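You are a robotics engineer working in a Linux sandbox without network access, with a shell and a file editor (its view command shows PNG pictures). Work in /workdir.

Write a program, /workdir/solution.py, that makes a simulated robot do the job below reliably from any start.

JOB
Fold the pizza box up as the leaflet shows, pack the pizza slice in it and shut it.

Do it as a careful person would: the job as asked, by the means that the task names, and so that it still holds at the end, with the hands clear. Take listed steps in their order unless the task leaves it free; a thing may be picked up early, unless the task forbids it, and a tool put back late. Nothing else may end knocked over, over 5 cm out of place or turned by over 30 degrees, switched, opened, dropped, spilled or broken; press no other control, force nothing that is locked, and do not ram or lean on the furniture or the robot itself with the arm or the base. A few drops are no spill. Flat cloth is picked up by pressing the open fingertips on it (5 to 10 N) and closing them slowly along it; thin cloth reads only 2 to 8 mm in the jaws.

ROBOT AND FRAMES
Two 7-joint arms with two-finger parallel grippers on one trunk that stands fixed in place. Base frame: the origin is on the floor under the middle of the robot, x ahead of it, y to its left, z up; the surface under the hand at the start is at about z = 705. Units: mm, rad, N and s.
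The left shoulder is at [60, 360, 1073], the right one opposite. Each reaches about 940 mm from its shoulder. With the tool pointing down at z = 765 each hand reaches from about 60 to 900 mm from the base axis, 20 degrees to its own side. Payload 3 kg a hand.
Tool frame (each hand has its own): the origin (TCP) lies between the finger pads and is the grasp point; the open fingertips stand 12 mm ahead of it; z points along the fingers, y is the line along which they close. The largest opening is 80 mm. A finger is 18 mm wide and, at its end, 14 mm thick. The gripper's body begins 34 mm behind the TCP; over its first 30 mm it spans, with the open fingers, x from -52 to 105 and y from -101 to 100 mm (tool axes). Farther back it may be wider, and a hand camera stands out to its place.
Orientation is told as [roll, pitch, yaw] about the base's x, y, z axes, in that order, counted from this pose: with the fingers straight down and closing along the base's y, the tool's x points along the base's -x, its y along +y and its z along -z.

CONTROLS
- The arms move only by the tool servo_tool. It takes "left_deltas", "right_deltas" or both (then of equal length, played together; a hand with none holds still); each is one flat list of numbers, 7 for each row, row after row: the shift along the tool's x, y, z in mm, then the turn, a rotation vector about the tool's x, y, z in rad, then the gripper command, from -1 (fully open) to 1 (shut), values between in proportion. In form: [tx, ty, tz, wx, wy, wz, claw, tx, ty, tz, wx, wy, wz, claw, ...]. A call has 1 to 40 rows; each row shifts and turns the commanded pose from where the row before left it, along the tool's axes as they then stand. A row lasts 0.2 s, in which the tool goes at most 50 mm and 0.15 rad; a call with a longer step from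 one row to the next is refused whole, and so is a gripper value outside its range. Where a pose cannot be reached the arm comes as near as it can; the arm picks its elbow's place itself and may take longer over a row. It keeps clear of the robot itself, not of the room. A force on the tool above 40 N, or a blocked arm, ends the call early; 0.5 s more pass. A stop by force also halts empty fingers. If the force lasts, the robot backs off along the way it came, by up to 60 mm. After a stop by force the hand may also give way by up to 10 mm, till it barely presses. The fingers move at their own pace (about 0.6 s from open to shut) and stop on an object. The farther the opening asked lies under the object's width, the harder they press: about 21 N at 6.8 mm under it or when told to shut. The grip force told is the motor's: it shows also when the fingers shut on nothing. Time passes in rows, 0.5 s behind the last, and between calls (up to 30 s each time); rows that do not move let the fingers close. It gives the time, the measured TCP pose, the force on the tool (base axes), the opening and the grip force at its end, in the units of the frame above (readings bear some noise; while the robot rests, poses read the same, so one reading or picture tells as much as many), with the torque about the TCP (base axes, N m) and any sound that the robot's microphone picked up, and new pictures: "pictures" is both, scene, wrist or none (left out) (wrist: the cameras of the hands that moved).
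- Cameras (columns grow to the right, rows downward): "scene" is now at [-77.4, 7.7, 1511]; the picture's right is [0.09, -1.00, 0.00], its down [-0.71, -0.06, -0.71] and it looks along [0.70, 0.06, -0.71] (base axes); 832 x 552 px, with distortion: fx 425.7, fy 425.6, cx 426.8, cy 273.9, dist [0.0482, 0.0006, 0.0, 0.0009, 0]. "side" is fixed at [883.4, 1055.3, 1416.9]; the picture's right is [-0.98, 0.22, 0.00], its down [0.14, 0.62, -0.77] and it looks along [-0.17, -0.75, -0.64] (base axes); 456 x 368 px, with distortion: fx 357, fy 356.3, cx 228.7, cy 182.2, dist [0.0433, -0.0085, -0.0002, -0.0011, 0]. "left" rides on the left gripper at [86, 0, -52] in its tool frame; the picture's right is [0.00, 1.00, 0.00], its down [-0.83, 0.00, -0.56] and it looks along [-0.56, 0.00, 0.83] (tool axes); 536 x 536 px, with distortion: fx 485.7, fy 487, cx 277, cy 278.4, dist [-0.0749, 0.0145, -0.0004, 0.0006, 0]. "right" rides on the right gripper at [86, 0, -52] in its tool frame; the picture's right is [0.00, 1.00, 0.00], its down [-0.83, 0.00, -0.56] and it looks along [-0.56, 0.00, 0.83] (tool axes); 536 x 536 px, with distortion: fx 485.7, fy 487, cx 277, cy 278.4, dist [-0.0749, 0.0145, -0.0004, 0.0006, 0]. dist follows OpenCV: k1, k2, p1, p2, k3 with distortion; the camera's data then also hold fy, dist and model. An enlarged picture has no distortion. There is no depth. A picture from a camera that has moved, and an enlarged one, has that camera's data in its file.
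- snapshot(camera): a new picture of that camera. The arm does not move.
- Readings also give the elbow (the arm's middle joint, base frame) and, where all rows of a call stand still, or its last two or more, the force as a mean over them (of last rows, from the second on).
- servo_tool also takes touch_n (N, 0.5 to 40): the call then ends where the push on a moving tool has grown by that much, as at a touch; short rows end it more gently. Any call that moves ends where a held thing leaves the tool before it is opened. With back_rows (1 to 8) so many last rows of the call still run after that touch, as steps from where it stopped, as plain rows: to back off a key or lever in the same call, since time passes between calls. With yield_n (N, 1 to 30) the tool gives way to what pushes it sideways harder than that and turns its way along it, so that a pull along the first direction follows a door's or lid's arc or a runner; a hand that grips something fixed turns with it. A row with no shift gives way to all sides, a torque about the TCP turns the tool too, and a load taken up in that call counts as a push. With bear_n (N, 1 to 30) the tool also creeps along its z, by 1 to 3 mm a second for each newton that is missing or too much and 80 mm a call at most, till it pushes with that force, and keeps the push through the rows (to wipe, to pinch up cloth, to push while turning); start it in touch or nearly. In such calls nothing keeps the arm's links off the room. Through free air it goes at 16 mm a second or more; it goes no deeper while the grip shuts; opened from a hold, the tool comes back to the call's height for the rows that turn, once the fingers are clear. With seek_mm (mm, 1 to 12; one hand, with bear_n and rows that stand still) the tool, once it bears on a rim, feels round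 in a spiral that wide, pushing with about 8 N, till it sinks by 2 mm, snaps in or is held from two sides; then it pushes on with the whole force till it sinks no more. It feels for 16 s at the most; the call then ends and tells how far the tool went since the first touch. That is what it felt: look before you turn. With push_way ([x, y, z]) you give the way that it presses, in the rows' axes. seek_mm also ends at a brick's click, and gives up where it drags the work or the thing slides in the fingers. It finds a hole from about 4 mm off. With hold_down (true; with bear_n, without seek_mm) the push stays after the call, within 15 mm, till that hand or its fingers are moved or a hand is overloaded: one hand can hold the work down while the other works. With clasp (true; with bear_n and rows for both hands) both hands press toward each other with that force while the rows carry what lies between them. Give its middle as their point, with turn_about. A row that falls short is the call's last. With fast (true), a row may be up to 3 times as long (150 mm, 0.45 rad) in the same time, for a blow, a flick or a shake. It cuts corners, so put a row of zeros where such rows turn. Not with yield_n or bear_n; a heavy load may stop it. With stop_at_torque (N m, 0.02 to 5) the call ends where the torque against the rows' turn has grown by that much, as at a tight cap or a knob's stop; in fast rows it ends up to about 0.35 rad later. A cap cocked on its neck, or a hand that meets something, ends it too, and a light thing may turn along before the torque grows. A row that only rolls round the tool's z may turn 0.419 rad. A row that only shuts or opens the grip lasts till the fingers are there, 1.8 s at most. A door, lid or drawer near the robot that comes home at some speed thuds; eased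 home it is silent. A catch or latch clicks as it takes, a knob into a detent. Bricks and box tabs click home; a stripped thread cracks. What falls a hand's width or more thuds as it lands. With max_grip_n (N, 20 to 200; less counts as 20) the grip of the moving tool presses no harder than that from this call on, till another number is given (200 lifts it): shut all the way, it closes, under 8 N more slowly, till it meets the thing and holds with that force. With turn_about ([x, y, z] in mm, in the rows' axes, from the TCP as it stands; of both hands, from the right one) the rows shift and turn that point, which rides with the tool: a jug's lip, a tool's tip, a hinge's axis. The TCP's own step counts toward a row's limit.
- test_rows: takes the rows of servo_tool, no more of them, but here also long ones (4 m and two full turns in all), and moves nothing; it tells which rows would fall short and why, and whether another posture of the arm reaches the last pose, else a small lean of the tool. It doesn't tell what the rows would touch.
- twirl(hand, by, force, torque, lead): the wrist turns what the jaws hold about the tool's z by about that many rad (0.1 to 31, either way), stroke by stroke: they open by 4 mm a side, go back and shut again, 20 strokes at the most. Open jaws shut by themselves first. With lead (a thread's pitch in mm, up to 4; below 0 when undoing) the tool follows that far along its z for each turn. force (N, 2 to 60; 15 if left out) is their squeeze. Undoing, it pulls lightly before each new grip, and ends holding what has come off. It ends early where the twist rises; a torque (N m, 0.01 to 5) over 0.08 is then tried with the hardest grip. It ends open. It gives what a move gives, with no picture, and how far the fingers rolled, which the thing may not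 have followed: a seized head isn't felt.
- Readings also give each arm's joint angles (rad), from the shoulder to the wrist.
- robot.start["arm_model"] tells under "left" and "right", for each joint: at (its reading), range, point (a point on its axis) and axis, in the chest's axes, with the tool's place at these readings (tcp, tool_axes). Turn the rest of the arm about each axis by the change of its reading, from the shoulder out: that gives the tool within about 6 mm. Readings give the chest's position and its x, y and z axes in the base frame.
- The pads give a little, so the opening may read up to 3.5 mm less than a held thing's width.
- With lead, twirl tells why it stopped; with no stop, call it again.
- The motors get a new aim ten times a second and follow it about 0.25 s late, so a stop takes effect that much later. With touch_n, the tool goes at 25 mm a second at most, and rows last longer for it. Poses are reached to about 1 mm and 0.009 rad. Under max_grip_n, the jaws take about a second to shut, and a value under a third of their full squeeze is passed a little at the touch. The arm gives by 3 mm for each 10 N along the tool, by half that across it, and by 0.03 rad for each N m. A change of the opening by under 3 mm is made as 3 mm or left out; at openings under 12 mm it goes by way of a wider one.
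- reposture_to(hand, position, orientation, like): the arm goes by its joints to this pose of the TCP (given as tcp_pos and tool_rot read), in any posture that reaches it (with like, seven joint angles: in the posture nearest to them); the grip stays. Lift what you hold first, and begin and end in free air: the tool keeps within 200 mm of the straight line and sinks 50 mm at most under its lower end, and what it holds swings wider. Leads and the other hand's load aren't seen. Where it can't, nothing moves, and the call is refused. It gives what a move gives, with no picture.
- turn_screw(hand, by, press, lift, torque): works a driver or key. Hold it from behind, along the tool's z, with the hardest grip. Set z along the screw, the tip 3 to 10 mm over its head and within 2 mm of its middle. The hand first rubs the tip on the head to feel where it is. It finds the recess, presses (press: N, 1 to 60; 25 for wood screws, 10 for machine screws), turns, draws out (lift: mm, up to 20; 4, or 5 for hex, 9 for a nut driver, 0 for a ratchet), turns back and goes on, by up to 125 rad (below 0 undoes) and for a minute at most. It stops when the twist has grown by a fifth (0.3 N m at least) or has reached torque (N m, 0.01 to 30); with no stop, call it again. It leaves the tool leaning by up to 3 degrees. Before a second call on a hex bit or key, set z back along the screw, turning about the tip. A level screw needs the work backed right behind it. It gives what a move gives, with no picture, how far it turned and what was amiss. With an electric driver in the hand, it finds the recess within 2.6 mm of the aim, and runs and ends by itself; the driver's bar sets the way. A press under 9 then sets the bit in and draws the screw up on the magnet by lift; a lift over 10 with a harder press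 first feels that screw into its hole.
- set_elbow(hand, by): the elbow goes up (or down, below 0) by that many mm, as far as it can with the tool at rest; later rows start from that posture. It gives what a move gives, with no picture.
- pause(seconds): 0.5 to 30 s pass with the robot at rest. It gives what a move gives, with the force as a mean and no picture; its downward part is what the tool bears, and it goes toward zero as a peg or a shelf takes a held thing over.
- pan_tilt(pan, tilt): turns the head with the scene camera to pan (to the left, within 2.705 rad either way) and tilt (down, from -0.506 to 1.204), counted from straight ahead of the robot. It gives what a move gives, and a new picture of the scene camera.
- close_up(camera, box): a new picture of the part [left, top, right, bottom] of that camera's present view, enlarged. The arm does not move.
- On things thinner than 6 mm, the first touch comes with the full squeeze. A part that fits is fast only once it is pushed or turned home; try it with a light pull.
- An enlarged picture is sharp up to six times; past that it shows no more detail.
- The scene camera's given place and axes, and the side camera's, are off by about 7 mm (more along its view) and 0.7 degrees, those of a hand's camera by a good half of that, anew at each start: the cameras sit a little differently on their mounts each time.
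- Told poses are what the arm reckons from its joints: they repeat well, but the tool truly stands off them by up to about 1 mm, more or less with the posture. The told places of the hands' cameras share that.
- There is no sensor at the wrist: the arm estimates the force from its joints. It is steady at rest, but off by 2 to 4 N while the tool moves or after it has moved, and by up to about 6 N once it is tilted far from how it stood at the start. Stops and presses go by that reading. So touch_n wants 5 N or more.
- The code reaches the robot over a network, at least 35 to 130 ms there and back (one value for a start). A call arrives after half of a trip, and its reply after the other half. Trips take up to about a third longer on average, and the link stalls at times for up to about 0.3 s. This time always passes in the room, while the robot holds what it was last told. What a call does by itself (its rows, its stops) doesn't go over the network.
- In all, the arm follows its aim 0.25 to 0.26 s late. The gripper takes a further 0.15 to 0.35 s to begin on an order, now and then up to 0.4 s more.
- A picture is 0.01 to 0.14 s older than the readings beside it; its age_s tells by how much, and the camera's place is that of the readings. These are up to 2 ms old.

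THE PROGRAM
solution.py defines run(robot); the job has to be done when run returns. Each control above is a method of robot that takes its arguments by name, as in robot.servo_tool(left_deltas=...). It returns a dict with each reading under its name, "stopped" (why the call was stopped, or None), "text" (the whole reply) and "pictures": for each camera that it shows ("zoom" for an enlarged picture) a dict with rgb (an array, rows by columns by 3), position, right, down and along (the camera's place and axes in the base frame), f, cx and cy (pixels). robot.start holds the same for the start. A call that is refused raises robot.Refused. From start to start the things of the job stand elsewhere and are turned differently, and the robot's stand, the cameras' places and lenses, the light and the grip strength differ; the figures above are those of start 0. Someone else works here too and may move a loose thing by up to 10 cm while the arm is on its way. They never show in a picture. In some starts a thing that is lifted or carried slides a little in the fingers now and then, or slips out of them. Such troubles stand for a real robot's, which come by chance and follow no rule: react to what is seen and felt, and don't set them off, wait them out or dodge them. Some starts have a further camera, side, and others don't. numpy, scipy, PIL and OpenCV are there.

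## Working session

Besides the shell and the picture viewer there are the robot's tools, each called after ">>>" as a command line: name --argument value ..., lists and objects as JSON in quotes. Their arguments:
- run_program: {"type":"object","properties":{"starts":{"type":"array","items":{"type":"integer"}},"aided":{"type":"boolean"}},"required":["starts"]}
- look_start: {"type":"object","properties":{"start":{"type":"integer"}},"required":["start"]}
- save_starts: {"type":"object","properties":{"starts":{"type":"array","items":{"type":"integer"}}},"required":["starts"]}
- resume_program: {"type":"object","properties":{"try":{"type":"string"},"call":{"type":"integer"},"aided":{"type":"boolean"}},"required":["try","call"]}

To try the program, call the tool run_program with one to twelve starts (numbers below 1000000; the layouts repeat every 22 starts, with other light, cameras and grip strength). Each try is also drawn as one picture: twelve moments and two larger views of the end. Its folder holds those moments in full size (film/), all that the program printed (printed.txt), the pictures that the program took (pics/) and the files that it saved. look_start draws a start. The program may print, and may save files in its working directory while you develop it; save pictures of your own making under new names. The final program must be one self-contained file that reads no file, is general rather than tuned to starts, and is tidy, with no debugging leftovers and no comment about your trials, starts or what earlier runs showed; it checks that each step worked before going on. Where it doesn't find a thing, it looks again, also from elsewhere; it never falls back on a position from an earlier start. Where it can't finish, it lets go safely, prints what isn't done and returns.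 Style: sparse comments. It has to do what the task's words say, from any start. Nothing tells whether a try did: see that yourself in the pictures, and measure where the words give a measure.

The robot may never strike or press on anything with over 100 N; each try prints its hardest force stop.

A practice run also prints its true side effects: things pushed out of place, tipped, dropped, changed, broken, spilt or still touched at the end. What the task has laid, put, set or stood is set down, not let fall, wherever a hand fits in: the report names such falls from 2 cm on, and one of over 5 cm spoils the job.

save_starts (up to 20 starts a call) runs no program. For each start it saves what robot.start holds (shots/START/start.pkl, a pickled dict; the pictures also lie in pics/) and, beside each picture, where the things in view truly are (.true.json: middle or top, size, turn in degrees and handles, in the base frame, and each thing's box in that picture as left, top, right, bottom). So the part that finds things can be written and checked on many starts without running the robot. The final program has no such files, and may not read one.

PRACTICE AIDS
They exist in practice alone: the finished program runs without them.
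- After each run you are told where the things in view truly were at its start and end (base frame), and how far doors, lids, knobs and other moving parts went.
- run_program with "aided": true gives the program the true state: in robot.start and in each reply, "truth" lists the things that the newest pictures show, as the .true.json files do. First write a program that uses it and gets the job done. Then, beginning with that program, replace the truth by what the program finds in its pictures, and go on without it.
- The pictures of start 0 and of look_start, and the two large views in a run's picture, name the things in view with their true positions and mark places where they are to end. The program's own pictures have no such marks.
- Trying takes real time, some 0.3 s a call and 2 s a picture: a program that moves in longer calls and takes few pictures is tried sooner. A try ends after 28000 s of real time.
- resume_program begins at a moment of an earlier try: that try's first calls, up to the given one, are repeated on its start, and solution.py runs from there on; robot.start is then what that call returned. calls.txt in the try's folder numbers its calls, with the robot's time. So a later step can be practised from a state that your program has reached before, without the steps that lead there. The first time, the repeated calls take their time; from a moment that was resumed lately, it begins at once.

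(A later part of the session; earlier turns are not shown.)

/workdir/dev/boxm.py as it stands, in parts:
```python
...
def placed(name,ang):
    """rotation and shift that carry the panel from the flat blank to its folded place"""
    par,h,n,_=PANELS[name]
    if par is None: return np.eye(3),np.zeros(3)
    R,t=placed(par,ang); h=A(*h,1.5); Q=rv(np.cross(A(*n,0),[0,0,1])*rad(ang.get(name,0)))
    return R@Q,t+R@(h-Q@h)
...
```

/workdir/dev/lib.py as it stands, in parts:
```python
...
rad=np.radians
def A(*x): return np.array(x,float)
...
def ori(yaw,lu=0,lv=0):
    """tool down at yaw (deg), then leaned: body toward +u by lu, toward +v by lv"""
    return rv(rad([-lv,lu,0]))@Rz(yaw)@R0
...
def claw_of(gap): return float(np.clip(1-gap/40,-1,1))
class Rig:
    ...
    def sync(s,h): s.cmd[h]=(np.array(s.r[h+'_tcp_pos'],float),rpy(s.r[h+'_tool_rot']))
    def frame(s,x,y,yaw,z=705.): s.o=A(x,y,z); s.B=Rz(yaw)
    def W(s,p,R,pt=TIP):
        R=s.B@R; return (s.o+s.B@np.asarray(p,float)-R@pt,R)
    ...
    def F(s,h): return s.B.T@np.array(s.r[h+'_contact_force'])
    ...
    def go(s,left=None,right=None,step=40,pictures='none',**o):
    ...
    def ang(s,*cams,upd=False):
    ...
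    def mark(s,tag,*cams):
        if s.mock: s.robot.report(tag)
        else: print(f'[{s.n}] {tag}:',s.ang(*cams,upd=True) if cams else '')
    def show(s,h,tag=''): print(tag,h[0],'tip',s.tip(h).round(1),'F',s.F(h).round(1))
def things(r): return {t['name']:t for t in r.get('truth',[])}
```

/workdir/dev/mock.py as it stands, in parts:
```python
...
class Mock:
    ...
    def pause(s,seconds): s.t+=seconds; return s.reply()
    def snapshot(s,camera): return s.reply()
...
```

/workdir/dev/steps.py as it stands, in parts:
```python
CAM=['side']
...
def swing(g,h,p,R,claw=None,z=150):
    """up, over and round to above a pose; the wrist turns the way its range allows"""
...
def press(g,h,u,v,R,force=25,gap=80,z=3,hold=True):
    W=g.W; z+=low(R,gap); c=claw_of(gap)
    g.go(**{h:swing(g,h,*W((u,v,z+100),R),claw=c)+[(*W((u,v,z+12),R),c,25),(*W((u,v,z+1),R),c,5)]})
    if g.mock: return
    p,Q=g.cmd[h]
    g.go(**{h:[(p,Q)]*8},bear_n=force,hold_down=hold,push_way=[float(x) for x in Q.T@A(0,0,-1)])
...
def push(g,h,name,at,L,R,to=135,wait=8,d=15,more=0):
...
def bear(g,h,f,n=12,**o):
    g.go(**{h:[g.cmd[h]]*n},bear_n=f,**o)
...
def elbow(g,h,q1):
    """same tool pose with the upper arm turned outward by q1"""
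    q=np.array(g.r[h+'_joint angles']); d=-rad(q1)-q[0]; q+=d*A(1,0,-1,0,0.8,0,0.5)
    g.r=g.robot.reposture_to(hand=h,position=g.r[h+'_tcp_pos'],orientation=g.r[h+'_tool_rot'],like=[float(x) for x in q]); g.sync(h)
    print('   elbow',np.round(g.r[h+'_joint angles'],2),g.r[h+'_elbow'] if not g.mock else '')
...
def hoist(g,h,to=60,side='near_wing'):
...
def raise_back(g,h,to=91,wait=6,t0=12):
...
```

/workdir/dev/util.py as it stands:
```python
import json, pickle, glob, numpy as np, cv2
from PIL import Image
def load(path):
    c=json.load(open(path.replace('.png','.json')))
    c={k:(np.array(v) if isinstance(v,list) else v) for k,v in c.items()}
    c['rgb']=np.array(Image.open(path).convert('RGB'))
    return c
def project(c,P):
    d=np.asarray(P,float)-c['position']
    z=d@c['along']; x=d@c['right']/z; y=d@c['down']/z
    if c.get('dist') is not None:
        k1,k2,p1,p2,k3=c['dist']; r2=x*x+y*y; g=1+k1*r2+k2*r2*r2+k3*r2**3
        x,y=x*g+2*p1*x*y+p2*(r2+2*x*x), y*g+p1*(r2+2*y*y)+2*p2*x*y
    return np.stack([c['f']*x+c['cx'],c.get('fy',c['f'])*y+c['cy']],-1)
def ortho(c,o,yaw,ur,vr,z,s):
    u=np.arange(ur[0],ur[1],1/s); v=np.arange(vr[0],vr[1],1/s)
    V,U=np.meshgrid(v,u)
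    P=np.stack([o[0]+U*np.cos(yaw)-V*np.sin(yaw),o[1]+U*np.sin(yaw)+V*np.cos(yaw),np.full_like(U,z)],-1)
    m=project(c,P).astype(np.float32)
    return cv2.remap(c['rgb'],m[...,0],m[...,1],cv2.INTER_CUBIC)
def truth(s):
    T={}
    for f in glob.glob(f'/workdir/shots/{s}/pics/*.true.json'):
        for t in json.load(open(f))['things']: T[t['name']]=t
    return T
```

>>> resume_program --try "037_start0" --call 322 --aided true

```text
start 0: the program ran to its end; ended at 676 s after 41 calls; force stops 0; side effects: pizza slice broken; picture: runs/038_start0/film.png
truly, at the start (base frame, mm): pizza box middle [685.0, 222.0, 706.0], turned 1.0 degrees; pizza slice middle [682.0, -125.0, 726.0], turned -88.0 degrees; pizza box inside top [685.0, 224.0, 708.0], turned 1.0 degrees; pizza box left back ear middle [578.0, 321.0, 706.0], turned to 0.0 degrees (shut 90.0, open 0.0); pizza box left lid wing middle [588.0, 426.0, 706.0], turned to 0.0 degrees (shut 90.0, open 0.0); pizza box left side middle [579.0, 221.0, 706.0], turned to -0.0 degrees (shut 90.0, open 0.0); pizza box back wall middle [684.0, 326.0, 706.0], turned to -0.0 degrees (shut 90.0, open 0.0); pizza box lid middle [682.0, 424.0, 706.0], turned to 0.0 degrees (shut 90.0, open 0.0); pizza box left front ear middle [581.0, 120.0, 706.0], turned to -0.0 degrees (shut 90.0, open 0.0); pizza box lid flap middle [681.0, 518.0, 706.0], turned to 0.0 degrees (shut 90.0, open 0.0); pizza plate middle [687.0, -125.0, 714.0], turned -88.0 degrees; pizza box right back ear middle [790.0, 324.0, 706.0], turned to 0.0 degrees (shut 90.0, open 0.0); pizza box front wall middle [687.0, 118.0, 706.0], turned to -0.0 degrees (shut 90.0, open 0.0); pizza box right lid wing middle [776.0, 429.0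, 706.0], turned to 0.0 degrees (shut 90.0, open 0.0); pizza box inner wall middle [688.0, 53.0, 706.0], turned to -0.0 degrees (shut 90.0, open 0.0); pizza box right side middle [791.0, 224.0, 706.0], turned to -0.0 degrees (shut 90.0, open 0.0)
truly, at the end (base frame, mm): pizza box middle [579.0, 81.0, 706.0], turned 5.0 degrees; pizza slice middle [682.0, -126.0, 726.0], turned -87.0 degrees; pizza box inside top [579.0, 82.0, 708.0], turned 5.0 degrees; pizza plate middle [687.0, -125.0, 714.0], turned -88.0 degrees; pizza box wall top middle [585.0, 10.0, 766.0], turned to 89.9 degrees (shut 90.0, open 0.0); pizza box front wall middle [586.0, 7.0, 736.0], turned to 89.5 degrees (shut 90.0, open 0.0); pizza box lid flap middle [560.0, 285.0, 846.0], turned to 103.0 degrees (shut 90.0, open 0.0); pizza box inner wall middle [585.0, 14.0, 736.0], turned to 89.4 degrees (shut 90.0, open 0.0); pizza box right side middle [655.0, 88.0, 736.0], turned to 89.2 degrees (shut 90.0, open 0.0); pizza box left lid wing middle [493.0, 236.0, 804.0], turned to 93.3 degrees (shut 90.0, open 0.0); pizza box lid middle [563.0, 255.0, 785.0], turned to 8.9 degrees (shut 90.0, open 0.0); pizza box right lid wing middle [634.0, 249.0, 804.0], turned to 94.5 degrees (shut 90.0, open 0.0); pizza box left side middle [502.0, 74.0, 736.0], turned to 89.2 degrees (shut 90.0, open 0.0); pizza box right back ear middle [619.0, 158.0, 736.0], turned to 84.4 degrees (shut 90.0, open 0.0); pizza box left back ear middle [524.0, 149.0, 736.0], turned to 84.4 degrees (shut 90.0, open 0.0); coffee mill drawer middle [818.0, -420.0, 737.0], slid to 0.0 (shut 0.0, open 75.0)
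truly, parts that move: pizza box left back ear turns from 90 (shut) to 0 (open) degrees: 0 at the start, 0 to 88.6 on the way, 84.4 at the end; pizza box left lid wing turns from 90 (shut) to 0 (open) degrees: 0 at the start, 0 to 94.6 on the way, 93.3 at the end; pizza box left side turns from 90 (shut) to 0 (open) degrees: -0 at the start, -0 to 89.3 on the way, 89.2 at the end; pizza box back wall turns from 90 (shut) to 0 (open) degrees: -0 at the start, -0 to 76 on the way, 33.3 at the end; pizza box lid turns from 90 (shut) to 0 (open) degrees: 0 at the start, -1.7 to 28.1 on the way, 8.9 at the end; pizza box left front ear turns from 90 (shut) to 0 (open) degrees: -0 at the start, -0 to -0 on the way, -0 at the end; pizza box lid flap turns from 90 (shut) to 0 (open) degrees: 0 at the start, 0 to 103 on the way, 103 at the end; pizza box right back ear turns from 90 (shut) to 0 (open) degrees: 0 at the start, 0 to 88.6 on the way, 84.4 at the end
35 35.5/0.1 35.5/0.0 35.5/0.0 35.5/0.1
34 34.0/1.1 33.8/1.0 33.8/0.5 33.8/0.4
33 33.6/1.9 33.6/1.4 33.6/2.0 33.6/1.1
  ! 648.0 stopped in row 1 (right hand): the held thing left the tool; the commanded pose is now the measured one
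32 31.9/5.9 31.9/0.8 32.3/1.8 32.3/1.8
  ! 653.3 stopped in row 2 (right hand): the held thing left the tool; the commanded pose is now the measured one
31 31.9/4.6 31.5/1.5 31.7/2.6 31.7/2.5
35 34.9/0.5 34.9/1.0 34.9/0.2 34.9/0.5
0 24.6/19.6 22.1/18.4 21.6/18.4 21.6/19.0
35 34.6/0.1 34.6/0.0 34.6/0.1 34.6/0.1
{'name': 'pizza slice', 'centre': [682.0, -126.0, 726.0], 'size': [50.0, 103.0, 33.0], 'yaw': -87.0, 'tilt': 0, 'foot_top_z': [710.0, 743.0]}
```

```bash
cd /workdir; cat > dev/e17.py <<'E'
def run(robot):
    g=Rig(robot); h='right'; p,R=g.cmd[h]
    def rd(): return f"{g.r['right_finger_gap']}/{g.r['right_gripper_force']}"+('*' if g.r['stopped'] else '')
    def sl():
        t=things(robot.snapshot(camera='right'))['pizza slice']; return np.round(A(*t['centre'])-g.r['right_tcp_pos'],0),t['tilt']
    for w in(33,31.5,30,28.5):
        g.go(right=[(p,R,claw_of(42))]*4,max_grip_n=20); o=[]; print(sl())
        for k in range(5):
            g.go(right=[(p,R,claw_of(w))]); o.append(rd())
        g.go(right=[(p+30*Z,R,None,5)]); o+=[rd(),sl()]
        g.r=robot.pause(seconds=8); o+=[rd(),sl()]
        g.go(right=[(p+1*Z,R,None,5)])
        print(w,*o)
    g.go(right=[(p,R,claw_of(46))]*4+[(p+60*Z,R)],pictures='wrist'); print(things(g.r).get('pizza slice'))
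E
dev/mk steps e17; python3 - <<'E'
import sys; sys.path.insert(0,'/workdir/dev')
from util import *
for s in range(0,40):
    T=truth(s); t=T.get('pizza slice'); print(s,t and (t['size'],t['yaw']),end=' | ')
E
```

```text
0 ([50.0, 103.0, 33.0], -88.0) | 1 ([50.0, 103.0, 33.0], -97.0) | 2 ([50.0, 103.0, 33.0], -92.0) | 3 ([50.0, 103.0, 33.0], -89.0) | 4 ([50.0, 103.0, 33.0], -69.0) | 5 ([50.0, 103.0, 33.0], -93.0) | 6 ([50.0, 103.0, 33.0], -75.0) | 7 ([50.0, 103.0, 33.0], -89.0) | 8 ([50.0, 103.0, 33.0], -85.0) | 9 ([50.0, 103.0, 33.0], -92.0) | 10 ([50.0, 103.0, 33.0], -86.0) | 11 ([50.0, 103.0, 33.0], -74.0) | 12 ([50.0, 103.0, 33.0], -89.0) | 13 ([50.0, 103.0, 33.0], -76.0) | 14 ([50.0, 103.0, 33.0], -93.0) | 15 ([50.0, 103.0, 33.0], -107.0) | 16 ([50.0, 103.0, 33.0], -85.0) | 17 ([50.0, 103.0, 33.0], -97.0) | 18 ([50.0, 103.0, 33.0], -79.0) | 19 ([50.0, 103.0, 33.0], -103.0) | 20 ([50.0, 103.0, 33.0], -95.0) | 21 ([50.0, 103.0, 33.0], -95.0) | 22 ([50.0, 103.0, 33.0], -88.0) | 23 ([50.0, 103.0, 33.0], -97.0) | 24 ([50.0, 103.0, 33.0], -92.0) | 25 ([50.0, 103.0, 33.0], -89.0) | 26 ([50.0, 103.0, 33.0], -69.0) | 27 ([50.0, 103.0, 33.0], -93.0) | 28 ([50.0, 103.0, 33.0], -75.0) | 29 ([50.0, 103.0, 33.0], -89.0) | 30 ([50.0, 103.0, 33.0], -85.0) | 31 ([50.0, 103.0, 33.0], -92.0) | 32 ([50.0, 103.0, 33.0], -86.0) | 33 ([50.0, 103.0, 33.0], -74.0) | 34 ([50.0, 103.0, 33.0], -89.0) | 35 ([50.0, 103.0, 33.0], -76.0) | 36 ([50.0, 103.0, 33.0], -93.0) | 37 ([50.0, 103.0, 33.0], -107.0) | 38 ([50.0, 103.0, 33.0], -85.0) | 39 ([50.0, 103.0, 33.0], -97.0) | 
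```

>>> resume_program --try "037_start0" --call 322 --aided true

```text
start 0: the program ran to its end; ended at 702 s after 49 calls; force stops 0; side effects: none; picture: runs/039_start0/film.png
truly, at the start (base frame, mm): pizza box middle [685.0, 222.0, 706.0], turned 1.0 degrees; pizza slice middle [682.0, -125.0, 726.0], turned -88.0 degrees; pizza box inside top [685.0, 224.0, 708.0], turned 1.0 degrees; pizza box left back ear middle [578.0, 321.0, 706.0], turned to 0.0 degrees (shut 90.0, open 0.0); pizza box left lid wing middle [588.0, 426.0, 706.0], turned to 0.0 degrees (shut 90.0, open 0.0); pizza box left side middle [579.0, 221.0, 706.0], turned to -0.0 degrees (shut 90.0, open 0.0); pizza box back wall middle [684.0, 326.0, 706.0], turned to -0.0 degrees (shut 90.0, open 0.0); pizza box lid middle [682.0, 424.0, 706.0], turned to 0.0 degrees (shut 90.0, open 0.0); pizza box left front ear middle [581.0, 120.0, 706.0], turned to -0.0 degrees (shut 90.0, open 0.0); pizza box lid flap middle [681.0, 518.0, 706.0], turned to 0.0 degrees (shut 90.0, open 0.0); pizza plate middle [687.0, -125.0, 714.0], turned -88.0 degrees; pizza box right back ear middle [790.0, 324.0, 706.0], turned to 0.0 degrees (shut 90.0, open 0.0); pizza box front wall middle [687.0, 118.0, 706.0], turned to -0.0 degrees (shut 90.0, open 0.0); pizza box right lid wing middle [776.0, 429.0, 706.0], turned to 0.0 degrees (shut 90.0, open 0.0); pizza box inner wall middle [688.0, 53.0, 706.0], turned to -0.0 degrees (shut 90.0, open 0.0); pizza box right side middle [791.0, 224.0, 706.0], turned to -0.0 degrees (shut 90.0, open 0.0)
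truly, at the end (base frame, mm): pizza box middle [579.0, 81.0, 706.0], turned 5.0 degrees; pizza slice middle [683.0, -126.0, 726.0], turned -87.0 degrees; pizza box inside top [579.0, 82.0, 708.0], turned 5.0 degrees; pizza plate middle [687.0, -125.0, 714.0], turned -88.0 degrees; pizza box right front ear middle [633.0, 14.0, 736.0], turned to 89.6 degrees (shut 90.0, open 0.0); pizza box wall top middle [585.0, 10.0, 766.0], turned to 89.9 degrees (shut 90.0, open 0.0); pizza box front wall middle [586.0, 7.0, 736.0], turned to 89.5 degrees (shut 90.0, open 0.0); pizza box lid flap middle [560.0, 285.0, 846.0], turned to 103.0 degrees (shut 90.0, open 0.0); pizza box inner wall middle [585.0, 14.0, 736.0], turned to 89.4 degrees (shut 90.0, open 0.0); pizza box right side middle [655.0, 88.0, 736.0], turned to 89.2 degrees (shut 90.0, open 0.0); pizza box left lid wing middle [493.0, 236.0, 804.0], turned to 93.3 degrees (shut 90.0, open 0.0); pizza box lid middle [563.0, 255.0, 785.0], turned to 8.9 degrees (shut 90.0, open 0.0); pizza box right lid wing middle [634.0, 249.0, 804.0], turned to 94.5 degrees (shut 90.0, open 0.0); pizza box left side middle [502.0, 74.0, 736.0], turned to 89.2 degrees (shut 90.0, open 0.0); pizza box right back ear middle [619.0, 158.0, 736.0], turned to 84.4 degrees (shut 90.0, open 0.0); coffee mill drawer middle [818.0, -420.0, 737.0], slid to 0.0 (shut 0.0, open 75.0)
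truly, parts that move: pizza box left back ear turns from 90 (shut) to 0 (open) degrees: 0 at the start, 0 to 84.4 on the way, 84.4 at the end; pizza box left lid wing turns from 90 (shut) to 0 (open) degrees: 0 at the start, 0 to 93.3 on the way, 93.3 at the end; pizza box left side turns from 90 (shut) to 0 (open) degrees: -0 at the start, -0 to 89.2 on the way, 89.2 at the end; pizza box back wall turns from 90 (shut) to 0 (open) degrees: -0 at the start, -0 to -0 on the way, -0 at the end; pizza box lid turns from 90 (shut) to 0 (open) degrees: 0 at the start, 0 to 8.9 on the way, 8.9 at the end; pizza box left front ear turns from 90 (shut) to 0 (open) degrees: -0 at the start, -0 to -0 on the way, -0 at the end; pizza box lid flap turns from 90 (shut) to 0 (open) degrees: 0 at the start, 0 to 103 on the way, 103 at the end; pizza box right back ear turns from 90 (shut) to 0 (open) degrees: 0 at the start, 0 to 84.4 on the way, 84.4 at the end
(array([ -7.,   0., -14.]), 0)
33 33.4/1.4 33.2/1.4 33.2/1.3 33.2/1.1 33.2/1.4 33.2/1.5 (array([ -7.,  -1., -13.]), 0) 33.2/1.6 (array([ -7.,  -1., -13.]), 0)
(array([ -7.,  -1., -13.]), 0)
31.5 32.5/2.9 32.1/2.0 32.1/1.8 32.1/2.3 32.1/1.8 32.1/2.1 (array([ -7.,  -1., -12.]), 0) 32.1/1.7 (array([ -8.,  -1., -12.]), 0)
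(array([ -8.,  -1., -14.]), 0)
30 31.5/4.2 31.1/3.0 31.1/3.0 31.1/3.5 31.1/3.1 31.1/3.7 (array([ -7.,  -1., -13.]), 0) 31.1/3.5 (array([ -7.,  -1., -14.]), 0)
(array([ -7.,  -1., -14.]), 0)
28.5 29.8/5.5 29.8/5.3 29.8/5.4 29.8/5.9 29.8/5.1 29.8/5.7 (array([ -7.,  -0., -14.]), 0) 29.8/5.6 (array([ -8.,  -0., -14.]), 0)
{'name': 'pizza slice', 'centre': [683.0, -126.0, 726.0], 'size': [50.0, 103.0, 33.0], 'yaw': -87.0, 'tilt': 0, 'foot_top_z': [710.0, 743.0]}
```

```bash
cd /workdir
cat >> dev/steps.py <<'E'
def hold_edge(g,force=15):
    press(g,'right',0,-78,ori(90,0,-28),force,z=57)
def on_lid(g,t,r,l,off=0,back=90):
    """fingertips on the lid's outer face, r from its crease, the lid turned by t"""
    Q,o=placed('lid',dict(back=back,lid=t)); R=ori(-90,0,l); n=-Q[:,2]
    return g.W(Q@A(0,133+r,0)+o+n*(off+8*abs(R[:,0]@n)),R)
def shut(g,h):
    c,n=A(0,74.1,1.5),A(0,1,0)
    def P(t,out=0): return g.W(c+197*(n*np.cos(rad(t))+Z*np.sin(rad(t)))+out*n,ori(-90,0,30),A(-11,0,-3))
    g.go(**{h:swing(g,h,*P(25,45),claw=1,z=200)+[(*P(25,15),1,25)]})
    for t in np.linspace(25,85,4)[1:]:
        g.a['back']=max(t,43); g.a['lid']=0
        g.go(**{h:[(*P(x),1,8) for x in(t-10,t)]})
    for t,r,l in((0,110,30),(15,85,30),(30,60,30),(45,60,25),(60,60,20),(70,60,15),(80,60,15),(88,60,15),(89,110,15)):
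        if g.mock: g.a.update(back=90,lid=t)
        g.go(**{h:[(*on_lid(g,t,r,l),1,4)]})
        if not g.mock: print('   lid',t,g.F(h).round(1),g.ang(*CAM))
E
cat > dev/e18.py <<'E'
def run(robot):
    g=Rig(robot); CAM[:]=['side','scene']; h='right'
    if g.mock:
        g.frame(578,81,5); g.a.update(near=89,far=89,near_front=90,near_back=81,far_front=90,far_back=81,front=90,top=90,inner=90,near_wing=95,far_wing=95,flap=103,back=34,lid=9)
        swing(g,'left',*g.W((-50,330,250),ori(-90))); elbow(g,'left',55); g.go(right=swing(g,h,A(690,-125,740),ori(2))+[(A(690,-125,740),ori(2))])
    g.mark('x',*CAM); p,R=g.cmd[h]
    g.go(right=[(p,R,claw_of(42))]*3,max_grip_n=20); g.go(right=[(p,R,claw_of(30.5))]*4); print(g.r['right_finger_gap'],g.r['right_gripper_force'])
    P=lambda z:g.W((8,3,33.5+z),ori(0),A(0,0,0))
    g.go(right=[(p+20*Z,R,None,7),(p+85*Z,R,None,15),(*P(85),None,20),(*P(10),None,15),(*P(0),None,4)]); print(g.r['right_finger_gap'],g.r['right_gripper_force'],g.F(h))
    g.go(right=[(*P(0),claw_of(46))]*4+[(*P(90),None,20)],pictures='wrist'); print(things(g.r).get('pizza slice')); g.mark('packed',*CAM)
    hold_edge(g); g.mark('hold',*CAM); g.show(h)
    shut(g,'left'); g.mark('shut',*CAM)
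    bear(g,'left',10); g.show('left'); g.mark('bear',*CAM)
    g.r=robot.pause(seconds=8)
    g.go(left=[(g.cmd['left'][0]+8*Z,g.cmd['left'][1],None,2)]); g.mark('8',*CAM); g.show('left')
    g.go(left=[(g.cmd['left'][0]+120*Z,g.cmd['left'][1],None,8)]); g.mark('up',*CAM)
E
dev/mk steps e18; python3 dev/mock.py 0
```

```text
   elbow [-0.84 -0.21  0.74  2.55  0.21  0.77 -1.74] 
x              **plate=-15
30.5 0.1
30.5 0.1 [0. 0. 0.]
{'name': 'pizza slice', 'centre': [682.0, -125.0, 726.0], 'size': [50.0, 103.0, 33.0], 'yaw': -88.0, 'tilt': 0, 'foot_top_z': [710.0, 743.0]}
packed         **plate=-15 rbox=6(body/front)
hold           plate=21
 r tip [ -0.  -78.   61.8] F [0. 0. 0.]
shut           **arms=-8(15-15) lbox=21(body/lid) plate=21 rbox=14(block/lid)
 l tip [  0.  -35.8  65.8] F [0. 0. 0.]
bear           **arms=-8(15-15) plate=21
8              **arms=-8(rblock) plate=21
 l tip [  0.  -35.8  73.8] F [0. 0. 0.]
up             **arms=-5(15-15) plate=21
t 67.4
```

```bash
cd /workdir; sed -i 's/(60,60,20),(70,60,15),(80,60,15),(88,60,15),(89,110,15)/(60,60,22),(70,60,20),(80,60,20),(88,60,20),(89,95,20)/' dev/steps.py; dev/mk steps e18; python3 dev/mock.py 0 | tail -8
```

```text
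 r tip [ -0.  -78.   61.8] F [0. 0. 0.]
shut           **arms=9(lblock) lbox=21(body/lid) plate=21 rbox=14(block/lid)
 l tip [  0.  -20.8  66.2] F [0. 0. 0.]
bear           **arms=9(lblock) plate=21
8              **arms=9(lblock) plate=21
 l tip [  0.  -20.8  74.2] F [0. 0. 0.]
up             arms=16(rblock) plate=21
t 66.60000000000001
```

>>> resume_program --try "037_start0" --call 322 --aided true

```text
start 0: the program ran to its end; ended at 694 s after 58 calls; force stops 0; side effects: slice box front is still touched; slice box roll is still touched; picture: runs/040_start0/film.png
truly, at the start (base frame, mm): pizza box middle [685.0, 222.0, 706.0], turned 1.0 degrees; pizza slice middle [682.0, -125.0, 726.0], turned -88.0 degrees; pizza box inside top [685.0, 224.0, 708.0], turned 1.0 degrees; pizza box left back ear middle [578.0, 321.0, 706.0], turned to 0.0 degrees (shut 90.0, open 0.0); pizza box left lid wing middle [588.0, 426.0, 706.0], turned to 0.0 degrees (shut 90.0, open 0.0); pizza box left side middle [579.0, 221.0, 706.0], turned to -0.0 degrees (shut 90.0, open 0.0); pizza box back wall middle [684.0, 326.0, 706.0], turned to -0.0 degrees (shut 90.0, open 0.0); pizza box lid middle [682.0, 424.0, 706.0], turned to 0.0 degrees (shut 90.0, open 0.0); pizza box left front ear middle [581.0, 120.0, 706.0], turned to -0.0 degrees (shut 90.0, open 0.0); pizza box lid flap middle [681.0, 518.0, 706.0], turned to 0.0 degrees (shut 90.0, open 0.0); pizza plate middle [687.0, -125.0, 714.0], turned -88.0 degrees; pizza box right back ear middle [790.0, 324.0, 706.0], turned to 0.0 degrees (shut 90.0, open 0.0); pizza box front wall middle [687.0, 118.0, 706.0], turned to -0.0 degrees (shut 90.0, open 0.0); pizza box right lid wing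 middle [776.0, 429.0, 706.0], turned to 0.0 degrees (shut 90.0, open 0.0); pizza box inner wall middle [688.0, 53.0, 706.0], turned to -0.0 degrees (shut 90.0, open 0.0); pizza box right side middle [791.0, 224.0, 706.0], turned to -0.0 degrees (shut 90.0, open 0.0)
truly, at the end (base frame, mm): pizza box middle [580.0, 81.0, 707.0], turned 5.0 degrees; pizza slice middle [682.0, -126.0, 726.0], turned -87.0 degrees; pizza box wall top middle [586.0, 10.0, 766.0], turned to 89.9 degrees (shut 90.0, open 0.0); pizza box front wall middle [587.0, 7.0, 736.0], turned to 89.5 degrees (shut 90.0, open 0.0); pizza box inner wall middle [586.0, 14.0, 736.0], turned to 89.4 degrees (shut 90.0, open 0.0); pizza box right front ear middle [634.0, 14.0, 736.0], turned to 89.6 degrees (shut 90.0, open 0.0); pizza box lid flap middle [583.0, 45.0, 831.0], turned to 102.5 degrees (shut 90.0, open 0.0); pizza box lid middle [577.0, 109.0, 809.0], turned to 57.7 degrees (shut 90.0, open 0.0); pizza box right side middle [656.0, 88.0, 736.0], turned to 89.6 degrees (shut 90.0, open 0.0); pizza box right lid wing middle [649.0, 99.0, 794.0], turned to 94.5 degrees (shut 90.0, open 0.0); pizza box left side middle [504.0, 73.0, 736.0], turned to 89.6 degrees (shut 90.0, open 0.0); pizza box left lid wing middle [508.0, 86.0, 794.0], turned to 93.1 degrees (shut 90.0, open 0.0); pizza box right back ear middle [620.0, 156.0, 736.0], turned to 89.1 degrees (shut 90.0, open 0.0); pizza box back wall middle [573.0, 158.0, 736.0], turned to 82.6 degrees (shut 90.0, open 0.0); pizza box left back ear middle [526.0, 147.0, 736.0], turned to 89.1 degrees (shut 90.0, open 0.0); pizza plate middle [687.0, -125.0, 714.0], turned -88.0 degrees
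truly, parts that move: pizza box left back ear turns from 90 (shut) to 0 (open) degrees: 0 at the start, 0 to 90.1 on the way, 89.1 at the end; pizza box left lid wing turns from 90 (shut) to 0 (open) degrees: 0 at the start, 0 to 93.3 on the way, 93.1 at the end; pizza box left side turns from 90 (shut) to 0 (open) degrees: -0 at the start, -0 to 89.6 on the way, 89.6 at the end; pizza box back wall turns from 90 (shut) to 0 (open) degrees: -0 at the start, -0 to 90.5 on the way, 82.6 at the end; pizza box lid turns from 90 (shut) to 0 (open) degrees: 0 at the start, 0 to 93 on the way, 57.7 at the end; pizza box left front ear turns from 90 (shut) to 0 (open) degrees: -0 at the start, -0 to -0 on the way, -0 at the end; pizza box lid flap turns from 90 (shut) to 0 (open) degrees: 0 at the start, 0 to 103.3 on the way, 102.5 at the end; pizza box right back ear turns from 90 (shut) to 0 (open) degrees: 0 at the start, 0 to 90.1 on the way, 89.1 at the end
[0] x: far=89 far_back=84 far_front=90 far_wing=94 flap=103 front=90 inner=89 lid=9 near=89 near_back=84 near_wing=93 top=90 @579,81,5
  ! 631.6 stopped in row 4 (right hand): the held thing left the tool; the commanded pose is now the measured one
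28.1 15.0
30.9 0.0 [-2.18136074  0.3027628  -0.4       ]
{'name': 'pizza slice', 'centre': [682.0, -126.0, 726.0], 'size': [50.0, 103.0, 33.0], 'yaw': -87.0, 'tilt': 0, 'foot_top_z': [710.0, 743.0]}
[6] packed: back=33 @579,81,5
[12] hold:  @579,81,5
 r tip [  0.8 -78.1  58.9] F [-4.  -2.4 15.1]
   lid 0 [ 0.7 -0.6 -1. ] back=78 far_back=89 lid=18 near_back=89 @579,81,5 tilt1
   lid 15 [ 0.8 -1.1  0.5] back=89 @580,81,5 tilt1
   lid 30 [ 1.5 -0.4  0.8] back=90 lid=30 @580,81,5
   lid 45 [0.6 0.7 0. ] lid=45 @580,81,5 tilt1
   lid 60 [0.9 0.  0.5] lid=60 @580,81,5
   lid 70 [0.9 1.2 0.3] lid=69 @580,81,5
   lid 80 [1.2 0.1 1.1] lid=79 @580,81,5
   lid 88 [ 0.8 -0.1  1.7] lid=87 @580,81,5
   lid 89 [ 1.3 -2.3 -0.6]  @580,81,5
[46] shut:  @580,81,5
 l tip [ -0.6 -24.2  59.9] F [-1.5  2.9  8.3]
[49] bear: lid=93 @580,81,5
[52] 8: lid=91 @580,81,5
 l tip [ -1.4 -25.9  64.1] F [ 0.8  0.  -0.2]
[55] up: back=83 lid=58 @580,81,5
```

```bash
cd /workdir
for r in 040 039 038; do echo == $r; grep '^t:\|right_finger_gap\|right_gripper_force\|stopped\|heard' runs/${r}_start0/log.txt | tr '\n' ' ' | sed 's/right_finger_gap://g; s/right_gripper_force://g; s/ t: /\n/g' | cut -c1-70 | head -$([ $r = 040 ] && echo 5 || echo 28) | tr '\n' '|'; echo; done; grep -n '' runs/035_start0/calls.txt | sed -n '255,280p' | tr '\n' ' '; cat runs/035_start0/printed.txt | tail -12
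```

```text
== 040
t: 629.8  43.5  0.0|631.6  28.1  15.0 stopped in row 4 (right hand): the held thing left t|637.8  30.9  0.0|640.3  45.8  0.0|641.7  45.8  0.2|
== 039
t: 629.9  43.5  0.0|631.1  33.4  1.4|631.9  33.2  1.4|632.6  33.2  1.3|633.4  33.2  1.1|634.2  33.2  1.4|635.9  33.2  1.5|646.4  33.2  1.2|647.8  42.0  0.0|649.0  32.5  2.9|649.8  32.1  2.0|650.6  32.1  1.8|651.3  32.1  2.3|652.1  32.1  1.8|653.8  32.1  2.1|664.3  32.1  2.3|665.6  42.0  0.1|666.9  31.5  4.2|667.6  31.1  3.0|668.4  31.1  3.0|669.1  31.1  3.5|669.9  31.1  3.1|671.7  31.1  3.7|682.1  31.1  3.4|683.5  42.0  0.1|685.3  29.8  5.5|686.0  29.8  5.3|686.8  29.8  5.4|
== 038
t: 629.9  46.4  0.0|630.8  35.5  0.1|631.8  35.5  0.0|632.8  35.5  0.0|633.7  35.5  0.1|635.5  45.6  0.0|636.6  34.0  1.1|637.6  33.8  1.0|638.5  33.8  0.5|639.5  33.8  0.4|641.2  46.0  0.1|642.2  33.6  1.9|643.2  33.6  1.4|644.1  33.6  2.0|645.1  33.6  1.1|646.6  46.4  0.2|647.6  31.9  5.9|648.0  31.9  0.8 stopped in row 1 (right hand): the held thing left th|649.0  32.3  1.8|649.9  32.3  1.8|651.7  46.4  0.1|652.7  31.9  4.6|653.3  31.5  1.5 stopped in row 2 (right hand): the held thing left th|654.3  31.7  2.6|655.2  31.7  2.5|657.0  45.8  0.0|658.2  34.9  0.5|659.1  34.9  1.0|
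255:255 502.1 s servo_tool 256:256 502.1 s snapshot 257:257 502.2 s snapshot 258:258 510.8 s pause 259:259 514.1 s servo_tool 260:260 514.2 s snapshot 261:261 514.2 s snapshot 262:262 517.9 s servo_tool 263:263 520.9 s servo_tool 264:264 522.2 s servo_tool 265:265 523.2 s servo_tool 266:266 524.0 s servo_tool 267:267 524.7 s servo_tool 268:268 530.9 s servo_tool 269:269 532.8 s servo_tool 270:270 532.9 s snapshot 271:271 532.9 s snapshot 272:272 536.5 s servo_tool 273:273 538.2 s servo_tool 274:274 545.2 s servo_tool 275:275 548.8 s servo_tool 276:276 548.8 s snapshot 277:277 548.9 s snapshot 278:278 555.5 s pause 279:279 558.0 s servo_tool 280:280 558.1 s snapshot [37] push: near_wing=95 @578,81,4
[-0.34  0.41  0.31  2.69 -0.51  0.06 -1.04]
   edge 6.0 F [10.7  1.5 -0.4] tip [118.9 234.3   4.3]
[49] lift: far_wing=28 @578,81,5
   pushed [ 54.4 231.6  16. ] [ 1.7 -1.4  2.5] far_wing=158 @578,81,5
[56] push: far_wing=95 @578,81,5
[-0.4   0.8   0.44  1.9  -0.44  0.54 -1.18]
   edge 3.0 F [-1.  10.4  2.1] tip [  0.3 321.3   0.4]
[66] lift: flap=32 @578,81,5
   pushed [  0.2 240.    7.9] [-1.2  0.3 11.8] flap=172 @578,81,5
[75] push: flap=103 @578,81,5
[-0.71  0.63  0.52  2.35 -0.43  0.29 -1.34]
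```

View /workdir/runs/040_start0/film.png

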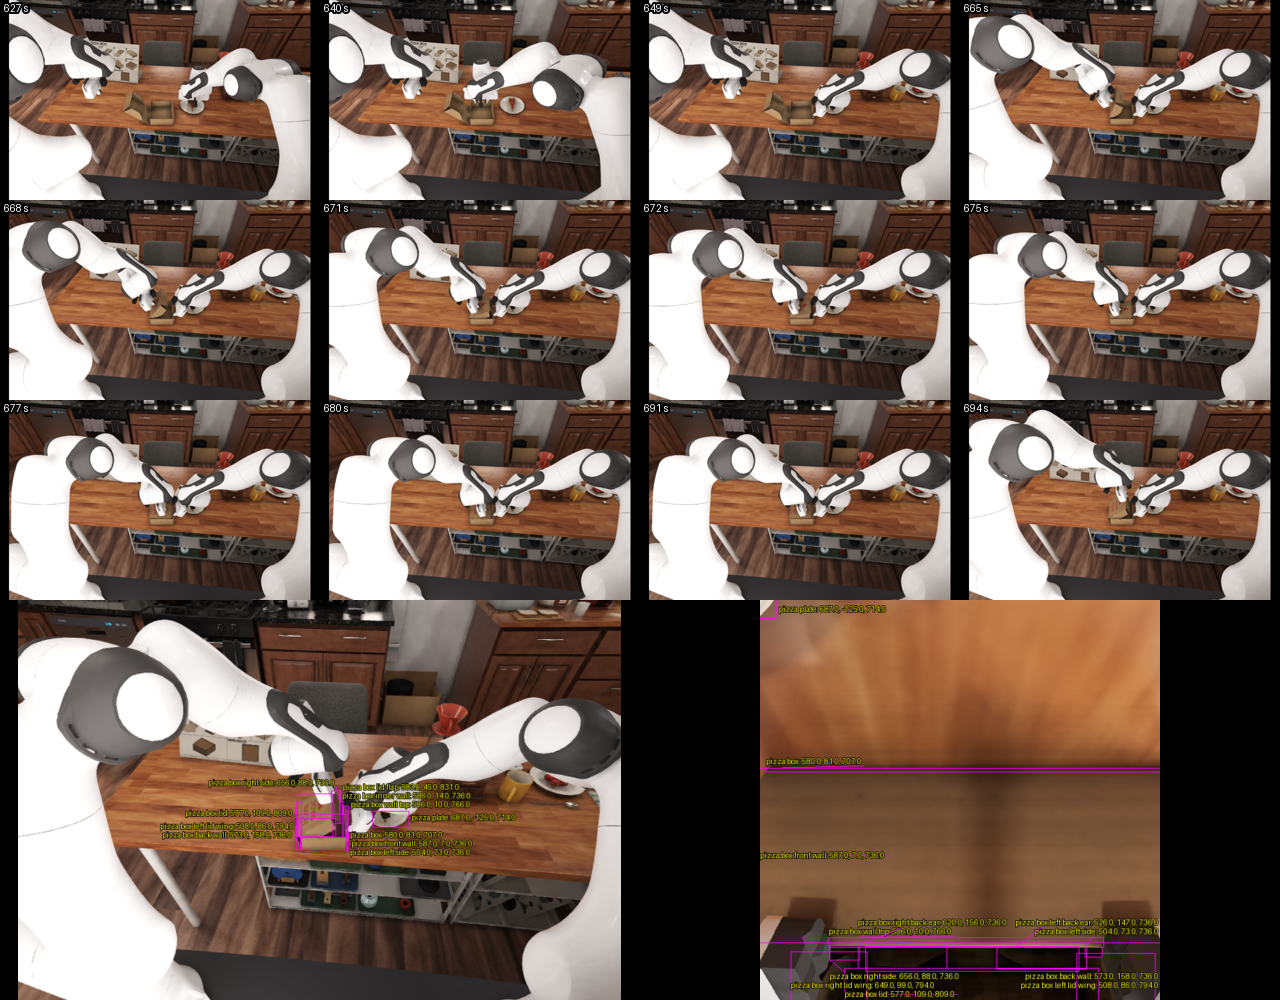

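```bash
cd /workdir; python3 - <<'E'
s=open('dev/steps.py').read()
i=s.index('def on_lid')
s=s[:i]+'''def on_lid(g,t,r,l):
    """the open hand's forward fingertip on the lid, r from its crease, the lid turned by t"""
    Q,o=placed('lid',dict(back=90,lid=t)); R=ori(0,0,l); n=-Q[:,2]
    return g.W(Q@A(0,133+r,0)+o+n*7*abs(R[:,1]@n),R,A(0,-47,12))
def astride(g,t):
    """one fingertip behind the back wall, the other on the lid"""
    return g.W((0,76.3,48),ori(0,0,10+0.94*(90-t)),A(0,40,11.5))
def on_flap(g,t,f,a,off=0):
    Q,o=placed('flap',dict(back=90,lid=t,flap=f)); R=ori(90,0,-40); n=-Q[:,2]
    return g.W(Q@A(0,271+a,0)+o+n*(off+8*abs(R[:,0]@n)),R)
def shut(g,h='left'):
    c,n=A(0,74.1,1.5),A(0,1,0)
    def sh(t):
        if not g.mock: print('  ',t,g.F('left').round(1)[1:],g.F('right').round(1)[1:],g.ang(*CAM))
        else: g.mark(str(t))
    def P(t,out=0): return g.W(c+197*(n*np.cos(rad(t))+Z*np.sin(rad(t)))+out*n,ori(0,0,np.interp(t,(40,85),(42,36))),A(0,-57,0))
    g.go(**{h:swing(g,h,*P(28,40),claw=-1,z=230)+[(*P(28,15),-1,25)]})
    for t in np.linspace(28,85,4)[1:]:
        g.a['back']=max(t,43); g.a['lid']=0
        g.go(**{h:[(*P(x),-1,8) for x in(t-10,t)]})
    for t,r in((0,110),(15,90),(30,79),(38,79)):
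        if g.mock: g.a.update(back=90,lid=t)
        g.go(**{h:[(*on_lid(g,t,r,37),-1,4)]})
    sh(38)
    g.go(right=[(*g.W((0,-95,72),ori(90,0,-28)),None,8),(*g.W((0,-135,115),ori(90,0,-40)),1,15)]); g.sync('right'); g.dirty.discard('right'); sh('off')
    if g.mock: g.a.update(lid=61)
    g.go(**{h:[(*on_lid(g,50,79,37),-1,4),(*astride(g,61),-1,4)]}); sh(61)
    g.go(right=[(*on_flap(g,61,65,35,12),1,15)])
    if g.mock: g.a.update(flap=90)
    g.go(right=[(*on_flap(g,61,f,35),1,4) for f in np.linspace(65,116,7)]); sh('folded')
    for t,f,a in((65,115,33),(68,114,29),(72,109,22),(75,105,16)):
        if g.mock: g.a.update(lid=t,flap=f)
        g.go(left=[astride(g,t)]*2,right=[on_flap(g,t,f,a)]*2); sh(t)
    g.go(right=[(*on_flap(g,75,105,16,20),1,5),(*g.W((0,-130,130),ori(90,0,-30)),1,20)]); sh('let go')
    if g.mock: g.a.update(lid=85,flap=93)
    g.go(left=[astride(g,t) for t in np.linspace(75,91,9)]); sh(91)
    g.r=g.robot.pause(seconds=8)
    p,R=g.cmd[h]; g.go(left=[(p+g.B@A(0,4,15),R,-1,3),(p+g.B@A(0,10,120),R,-1,20)]); sh('free')
    g.r=g.robot.pause(seconds=20); sh('later')
def take(g,p,R,w=35.3):
    h='right'
    g.go(right=swing(g,h,p,R,claw=claw_of(w+16))+[(p,R,None,20)],max_grip_n=20)
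    g.go(right=[(p,R,claw_of(w+7))]); g.go(right=[(p,R,claw_of(w-4.5))]); print('   grip',g.r['right_finger_gap'],g.r['right_gripper_force'])
    P=lambda z:g.W((8,3,33.5+z),ori(0),A(0,0,0))
    g.go(right=[(p+20*Z,R,None,7),(p+85*Z,R,None,15),(*P(85),None,20),(*P(10),None,15),(*P(0),None,4)]); print('   down',g.r['right_finger_gap'],g.r['right_gripper_force'],g.F(h))
    g.go(right=[(*P(0),claw_of(46))]); g.go(right=[(*P(90),None,20)],pictures='wrist'); print(things(g.r).get('pizza slice'))
'''
open('dev/steps.py','w').write(s)
E
cat > dev/e19.py <<'E'
def run(robot):
    g=Rig(robot); CAM[:]=['side','scene']; h='right'
    if g.mock:
        g.frame(578,81,5); g.a.update(near=89,far=89,near_front=90,near_back=81,far_front=90,far_back=81,front=90,top=90,inner=90,near_wing=95,far_wing=95,flap=32)
        swing(g,'left',*g.W((-50,250,150),ori(-90))); elbow(g,'left',55)
    g.mark('x',*CAM)
    push(g,'left','flap',0,49.5,ori(0,0,-5),113,6,d=12); g.mark('push',*CAM)
    g.dirty|={'right'}
    swing(g,'left',*g.W((-50,280,150),ori(-90)))
    hold_edge(g); g.mark('hold',*CAM)
    hoist(g,'left',58); g.mark('hoist',*CAM)
    if g.mock: g.a['back']=48
    raise_back(g,'left'); g.mark('back',*CAM)
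    if g.mock: g.a.update(back=34,lid=9)
    swing(g,'left',*g.W((-50,330,250),ori(0,0,20)),z=250)
    take(g,A(690,-124.7,740),ori(2)); g.mark('packed',*CAM)
    hold_edge(g); g.mark('hold',*CAM)
    shut(g)
E
dev/mk steps e19; python3 dev/mock.py 0
```

```text
   elbow [-0.96  0.19  0.99  2.57 -0.34  0.5  -1.16] 
x              
push           lbox=22(body/flap)
hold           plate=21
hoist          **arms=-13(11-8) **lbox=3(cam/flap) plate=21
back           **lbox=-5(block/flap) ltab=17 plate=21
   grip 30.799999999999997 0.1
   down 30.799999999999997 0.1 [0. 0. 0.]
{'name': 'pizza slice', 'centre': [682.0, -125.0, 726.0], 'size': [50.0, 103.0, 33.0], 'yaw': -88.0, 'tilt': 0, 'foot_top_z': [710.0, 743.0]}
packed         **plate=-15 rbox=6(body/front)
hold           plate=21
38             lbox=12(body/flap) ltab=13 plate=21 rbox=8(block/flap)
off            plate=25 rbox=11(block/flap)
61             
folded         
65             plate=27
68             arms=35(rblock) plate=26
72             arms=32(rblock) plate=25
75             arms=30(rblock) plate=24
let go         plate=18
91             
free           
later          
t 160.6
```

```bash
cd /workdir; sed -i "s/hoist(g,'left',58)/hoist(g,'left',53)/" dev/e19.py; dev/mk steps e19
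```

```text
(no output)
```

>>> resume_program --try "035_start0" --call 271 --aided true

```text
start 0: the program ran to its end; ended at 708 s after 107 calls; force stops 0; side effects: slice box flap is still touched; picture: runs/041_start0/film.png
truly, at the start (base frame, mm): pizza box middle [685.0, 222.0, 706.0], turned 1.0 degrees; pizza slice middle [682.0, -125.0, 726.0], turned -88.0 degrees; pizza box inside top [685.0, 224.0, 708.0], turned 1.0 degrees; pizza box left back ear middle [578.0, 321.0, 706.0], turned to 0.0 degrees (shut 90.0, open 0.0); pizza box left lid wing middle [588.0, 426.0, 706.0], turned to 0.0 degrees (shut 90.0, open 0.0); pizza box left side middle [579.0, 221.0, 706.0], turned to -0.0 degrees (shut 90.0, open 0.0); pizza box back wall middle [684.0, 326.0, 706.0], turned to -0.0 degrees (shut 90.0, open 0.0); pizza box lid middle [682.0, 424.0, 706.0], turned to 0.0 degrees (shut 90.0, open 0.0); pizza box left front ear middle [581.0, 120.0, 706.0], turned to -0.0 degrees (shut 90.0, open 0.0); pizza box lid flap middle [681.0, 518.0, 706.0], turned to 0.0 degrees (shut 90.0, open 0.0); pizza plate middle [687.0, -125.0, 714.0], turned -88.0 degrees; pizza box right back ear middle [790.0, 324.0, 706.0], turned to 0.0 degrees (shut 90.0, open 0.0); pizza box front wall middle [687.0, 118.0, 706.0], turned to -0.0 degrees (shut 90.0, open 0.0); pizza box right lid wing middle [776.0, 429.0, 706.0], turned to 0.0 degrees (shut 90.0, open 0.0); pizza box inner wall middle [688.0, 53.0, 706.0], turned to -0.0 degrees (shut 90.0, open 0.0); pizza box right side middle [791.0, 224.0, 706.0], turned to -0.0 degrees (shut 90.0, open 0.0)
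truly, at the end (base frame, mm): pizza box middle [582.0, 67.0, 706.0], turned 4.0 degrees; pizza slice middle [582.0, 73.0, 724.0], turned -86.0 degrees; pizza box inside top [581.0, 69.0, 708.0], turned 4.0 degrees; pizza box lid flap middle [582.0, 62.0, 891.0], turned to 15.9 degrees (shut 90.0, open 0.0); pizza box lid middle [578.0, 121.0, 819.0], turned to 53.7 degrees (shut 90.0, open 0.0); pizza box wall top middle [587.0, -4.0, 766.0], turned to 89.6 degrees (shut 90.0, open 0.0); pizza box left lid wing middle [509.0, 95.0, 809.0], turned to 93.5 degrees (shut 90.0, open 0.0); pizza box right lid wing middle [649.0, 106.0, 809.0], turned to 94.1 degrees (shut 90.0, open 0.0); pizza box front wall middle [587.0, -7.0, 736.0], turned to 89.5 degrees (shut 90.0, open 0.0); pizza box inner wall middle [587.0, 0.0, 736.0], turned to 89.7 degrees (shut 90.0, open 0.0); pizza box back wall middle [575.0, 151.0, 735.0], turned to 71.1 degrees (shut 90.0, open 0.0); pizza box left back ear middle [529.0, 135.0, 736.0], turned to 88.3 degrees (shut 90.0, open 0.0); pizza box right back ear middle [624.0, 142.0, 736.0], turned to 88.3 degrees (shut 90.0, open 0.0); pizza plate middle [687.0, -125.0, 714.0], turned -88.0 degrees; pizza box left side middle [505.0, 61.0, 736.0], turned to 89.2 degrees (shut 90.0, open 0.0); pizza box right side middle [658.0, 73.0, 736.0], turned to 89.2 degrees (shut 90.0, open 0.0)
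truly, parts that move: pizza box left back ear turns from 90 (shut) to 0 (open) degrees: 0 at the start, 0 to 90.1 on the way, 88.3 at the end; pizza box left lid wing turns from 90 (shut) to 0 (open) degrees: 0 at the start, -0.4 to 159.1 on the way, 93.5 at the end; pizza box left side turns from 90 (shut) to 0 (open) degrees: -0 at the start, -0 to 89.3 on the way, 89.2 at the end; pizza box back wall turns from 90 (shut) to 0 (open) degrees: -0 at the start, -1 to 90.5 on the way, 71.1 at the end; pizza box lid turns from 90 (shut) to 0 (open) degrees: 0 at the start, -0.3 to 88.3 on the way, 53.7 at the end; pizza box left front ear turns from 90 (shut) to 0 (open) degrees: -0 at the start, -0 to 90.8 on the way, 89.6 at the end; pizza box lid flap turns from 90 (shut) to 0 (open) degrees: 0 at the start, 0 to 108.1 on the way, 15.9 at the end; pizza box right back ear turns from 90 (shut) to 0 (open) degrees: 0 at the start, 0 to 90.1 on the way, 88.3 at the end
[0] x: far=89 far_back=81 far_wing=95 flap=32 front=90 inner=89 near=89 near_back=81 near_front=90 near_wing=95 top=90 @578,81,5
   pushed [ -0.7 276.1  37.4] [-1.  12.1  5.5] flap=106 @578,81,5
[7] push: flap=61 @578,81,5
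[14] hold:  @577,81,5
   gap 2.9 [ 1.5 -0.9 -0.8]
   hoisted [ 0.9  1.9 -0.8] back=43 far_back=86 lid=12 near_back=86 @578,81,5 tilt2
[27] hoist: far_back=81 lid=4 near_back=81 @578,81,5
   back [ 0.9  0.4 -2.3] back=79 far_back=89 flap=0 lid=19 near_back=89 @578,81,5
[40] back: far_back=85 flap=22 lid=8 near_back=85 @578,81,5
   grip 32.1 4.4
   down 31.7 2.8 [-0.49786288  0.0461796  -0.8       ]
{'name': 'pizza slice', 'centre': [578.0, 84.0, 724.0], 'size': [50.0, 103.0, 33.0], 'yaw': -85.0, 'tilt': 0, 'foot_top_z': [708.0, 741.0]}
[51] packed: back=35 @578,81,5
[56] hold:  @578,81,5
   38 [ 0.3 -0.4] [-2.2 15.4] back=90 far_back=90 flap=27 lid=39 near_back=90 @578,81,5
   off [-0.2  0. ] [-2.1  1.5]  @579,78,5
   61 [-0.4  1.5] [-2.7  0.6] lid=60 @580,75,5
   folded [11.1 20.6] [ -9.  -10.4] flap=105 lid=49 @582,72,5
   65 [ 8.9 22.1] [ -8.3 -12.6] flap=108 lid=52 @582,71,4
   68 [10.4 25.6] [ -8.6 -13.3] flap=106 lid=54 @582,70,4
   72 [10.4 30.4] [ -9.9 -15.4] flap=104 @583,68,4
   75 [12.2 34.2] [-10.8 -17.6] flap=102 lid=56 @583,68,4
   let go [-1.6  0.5] [-1.7  0.3] flap=12 lid=76 @582,68,4
   91 [0.6 7.9] [-1.4  0. ] flap=3 lid=88 @582,67,4
   free [-1.9 -0.8] [-1.8 -0.1] back=71 far_back=88 flap=16 lid=54 near_back=88 @582,67,4
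   later [-1.6 -0.9] [-1.7 -0.1]  @582,67,4
```

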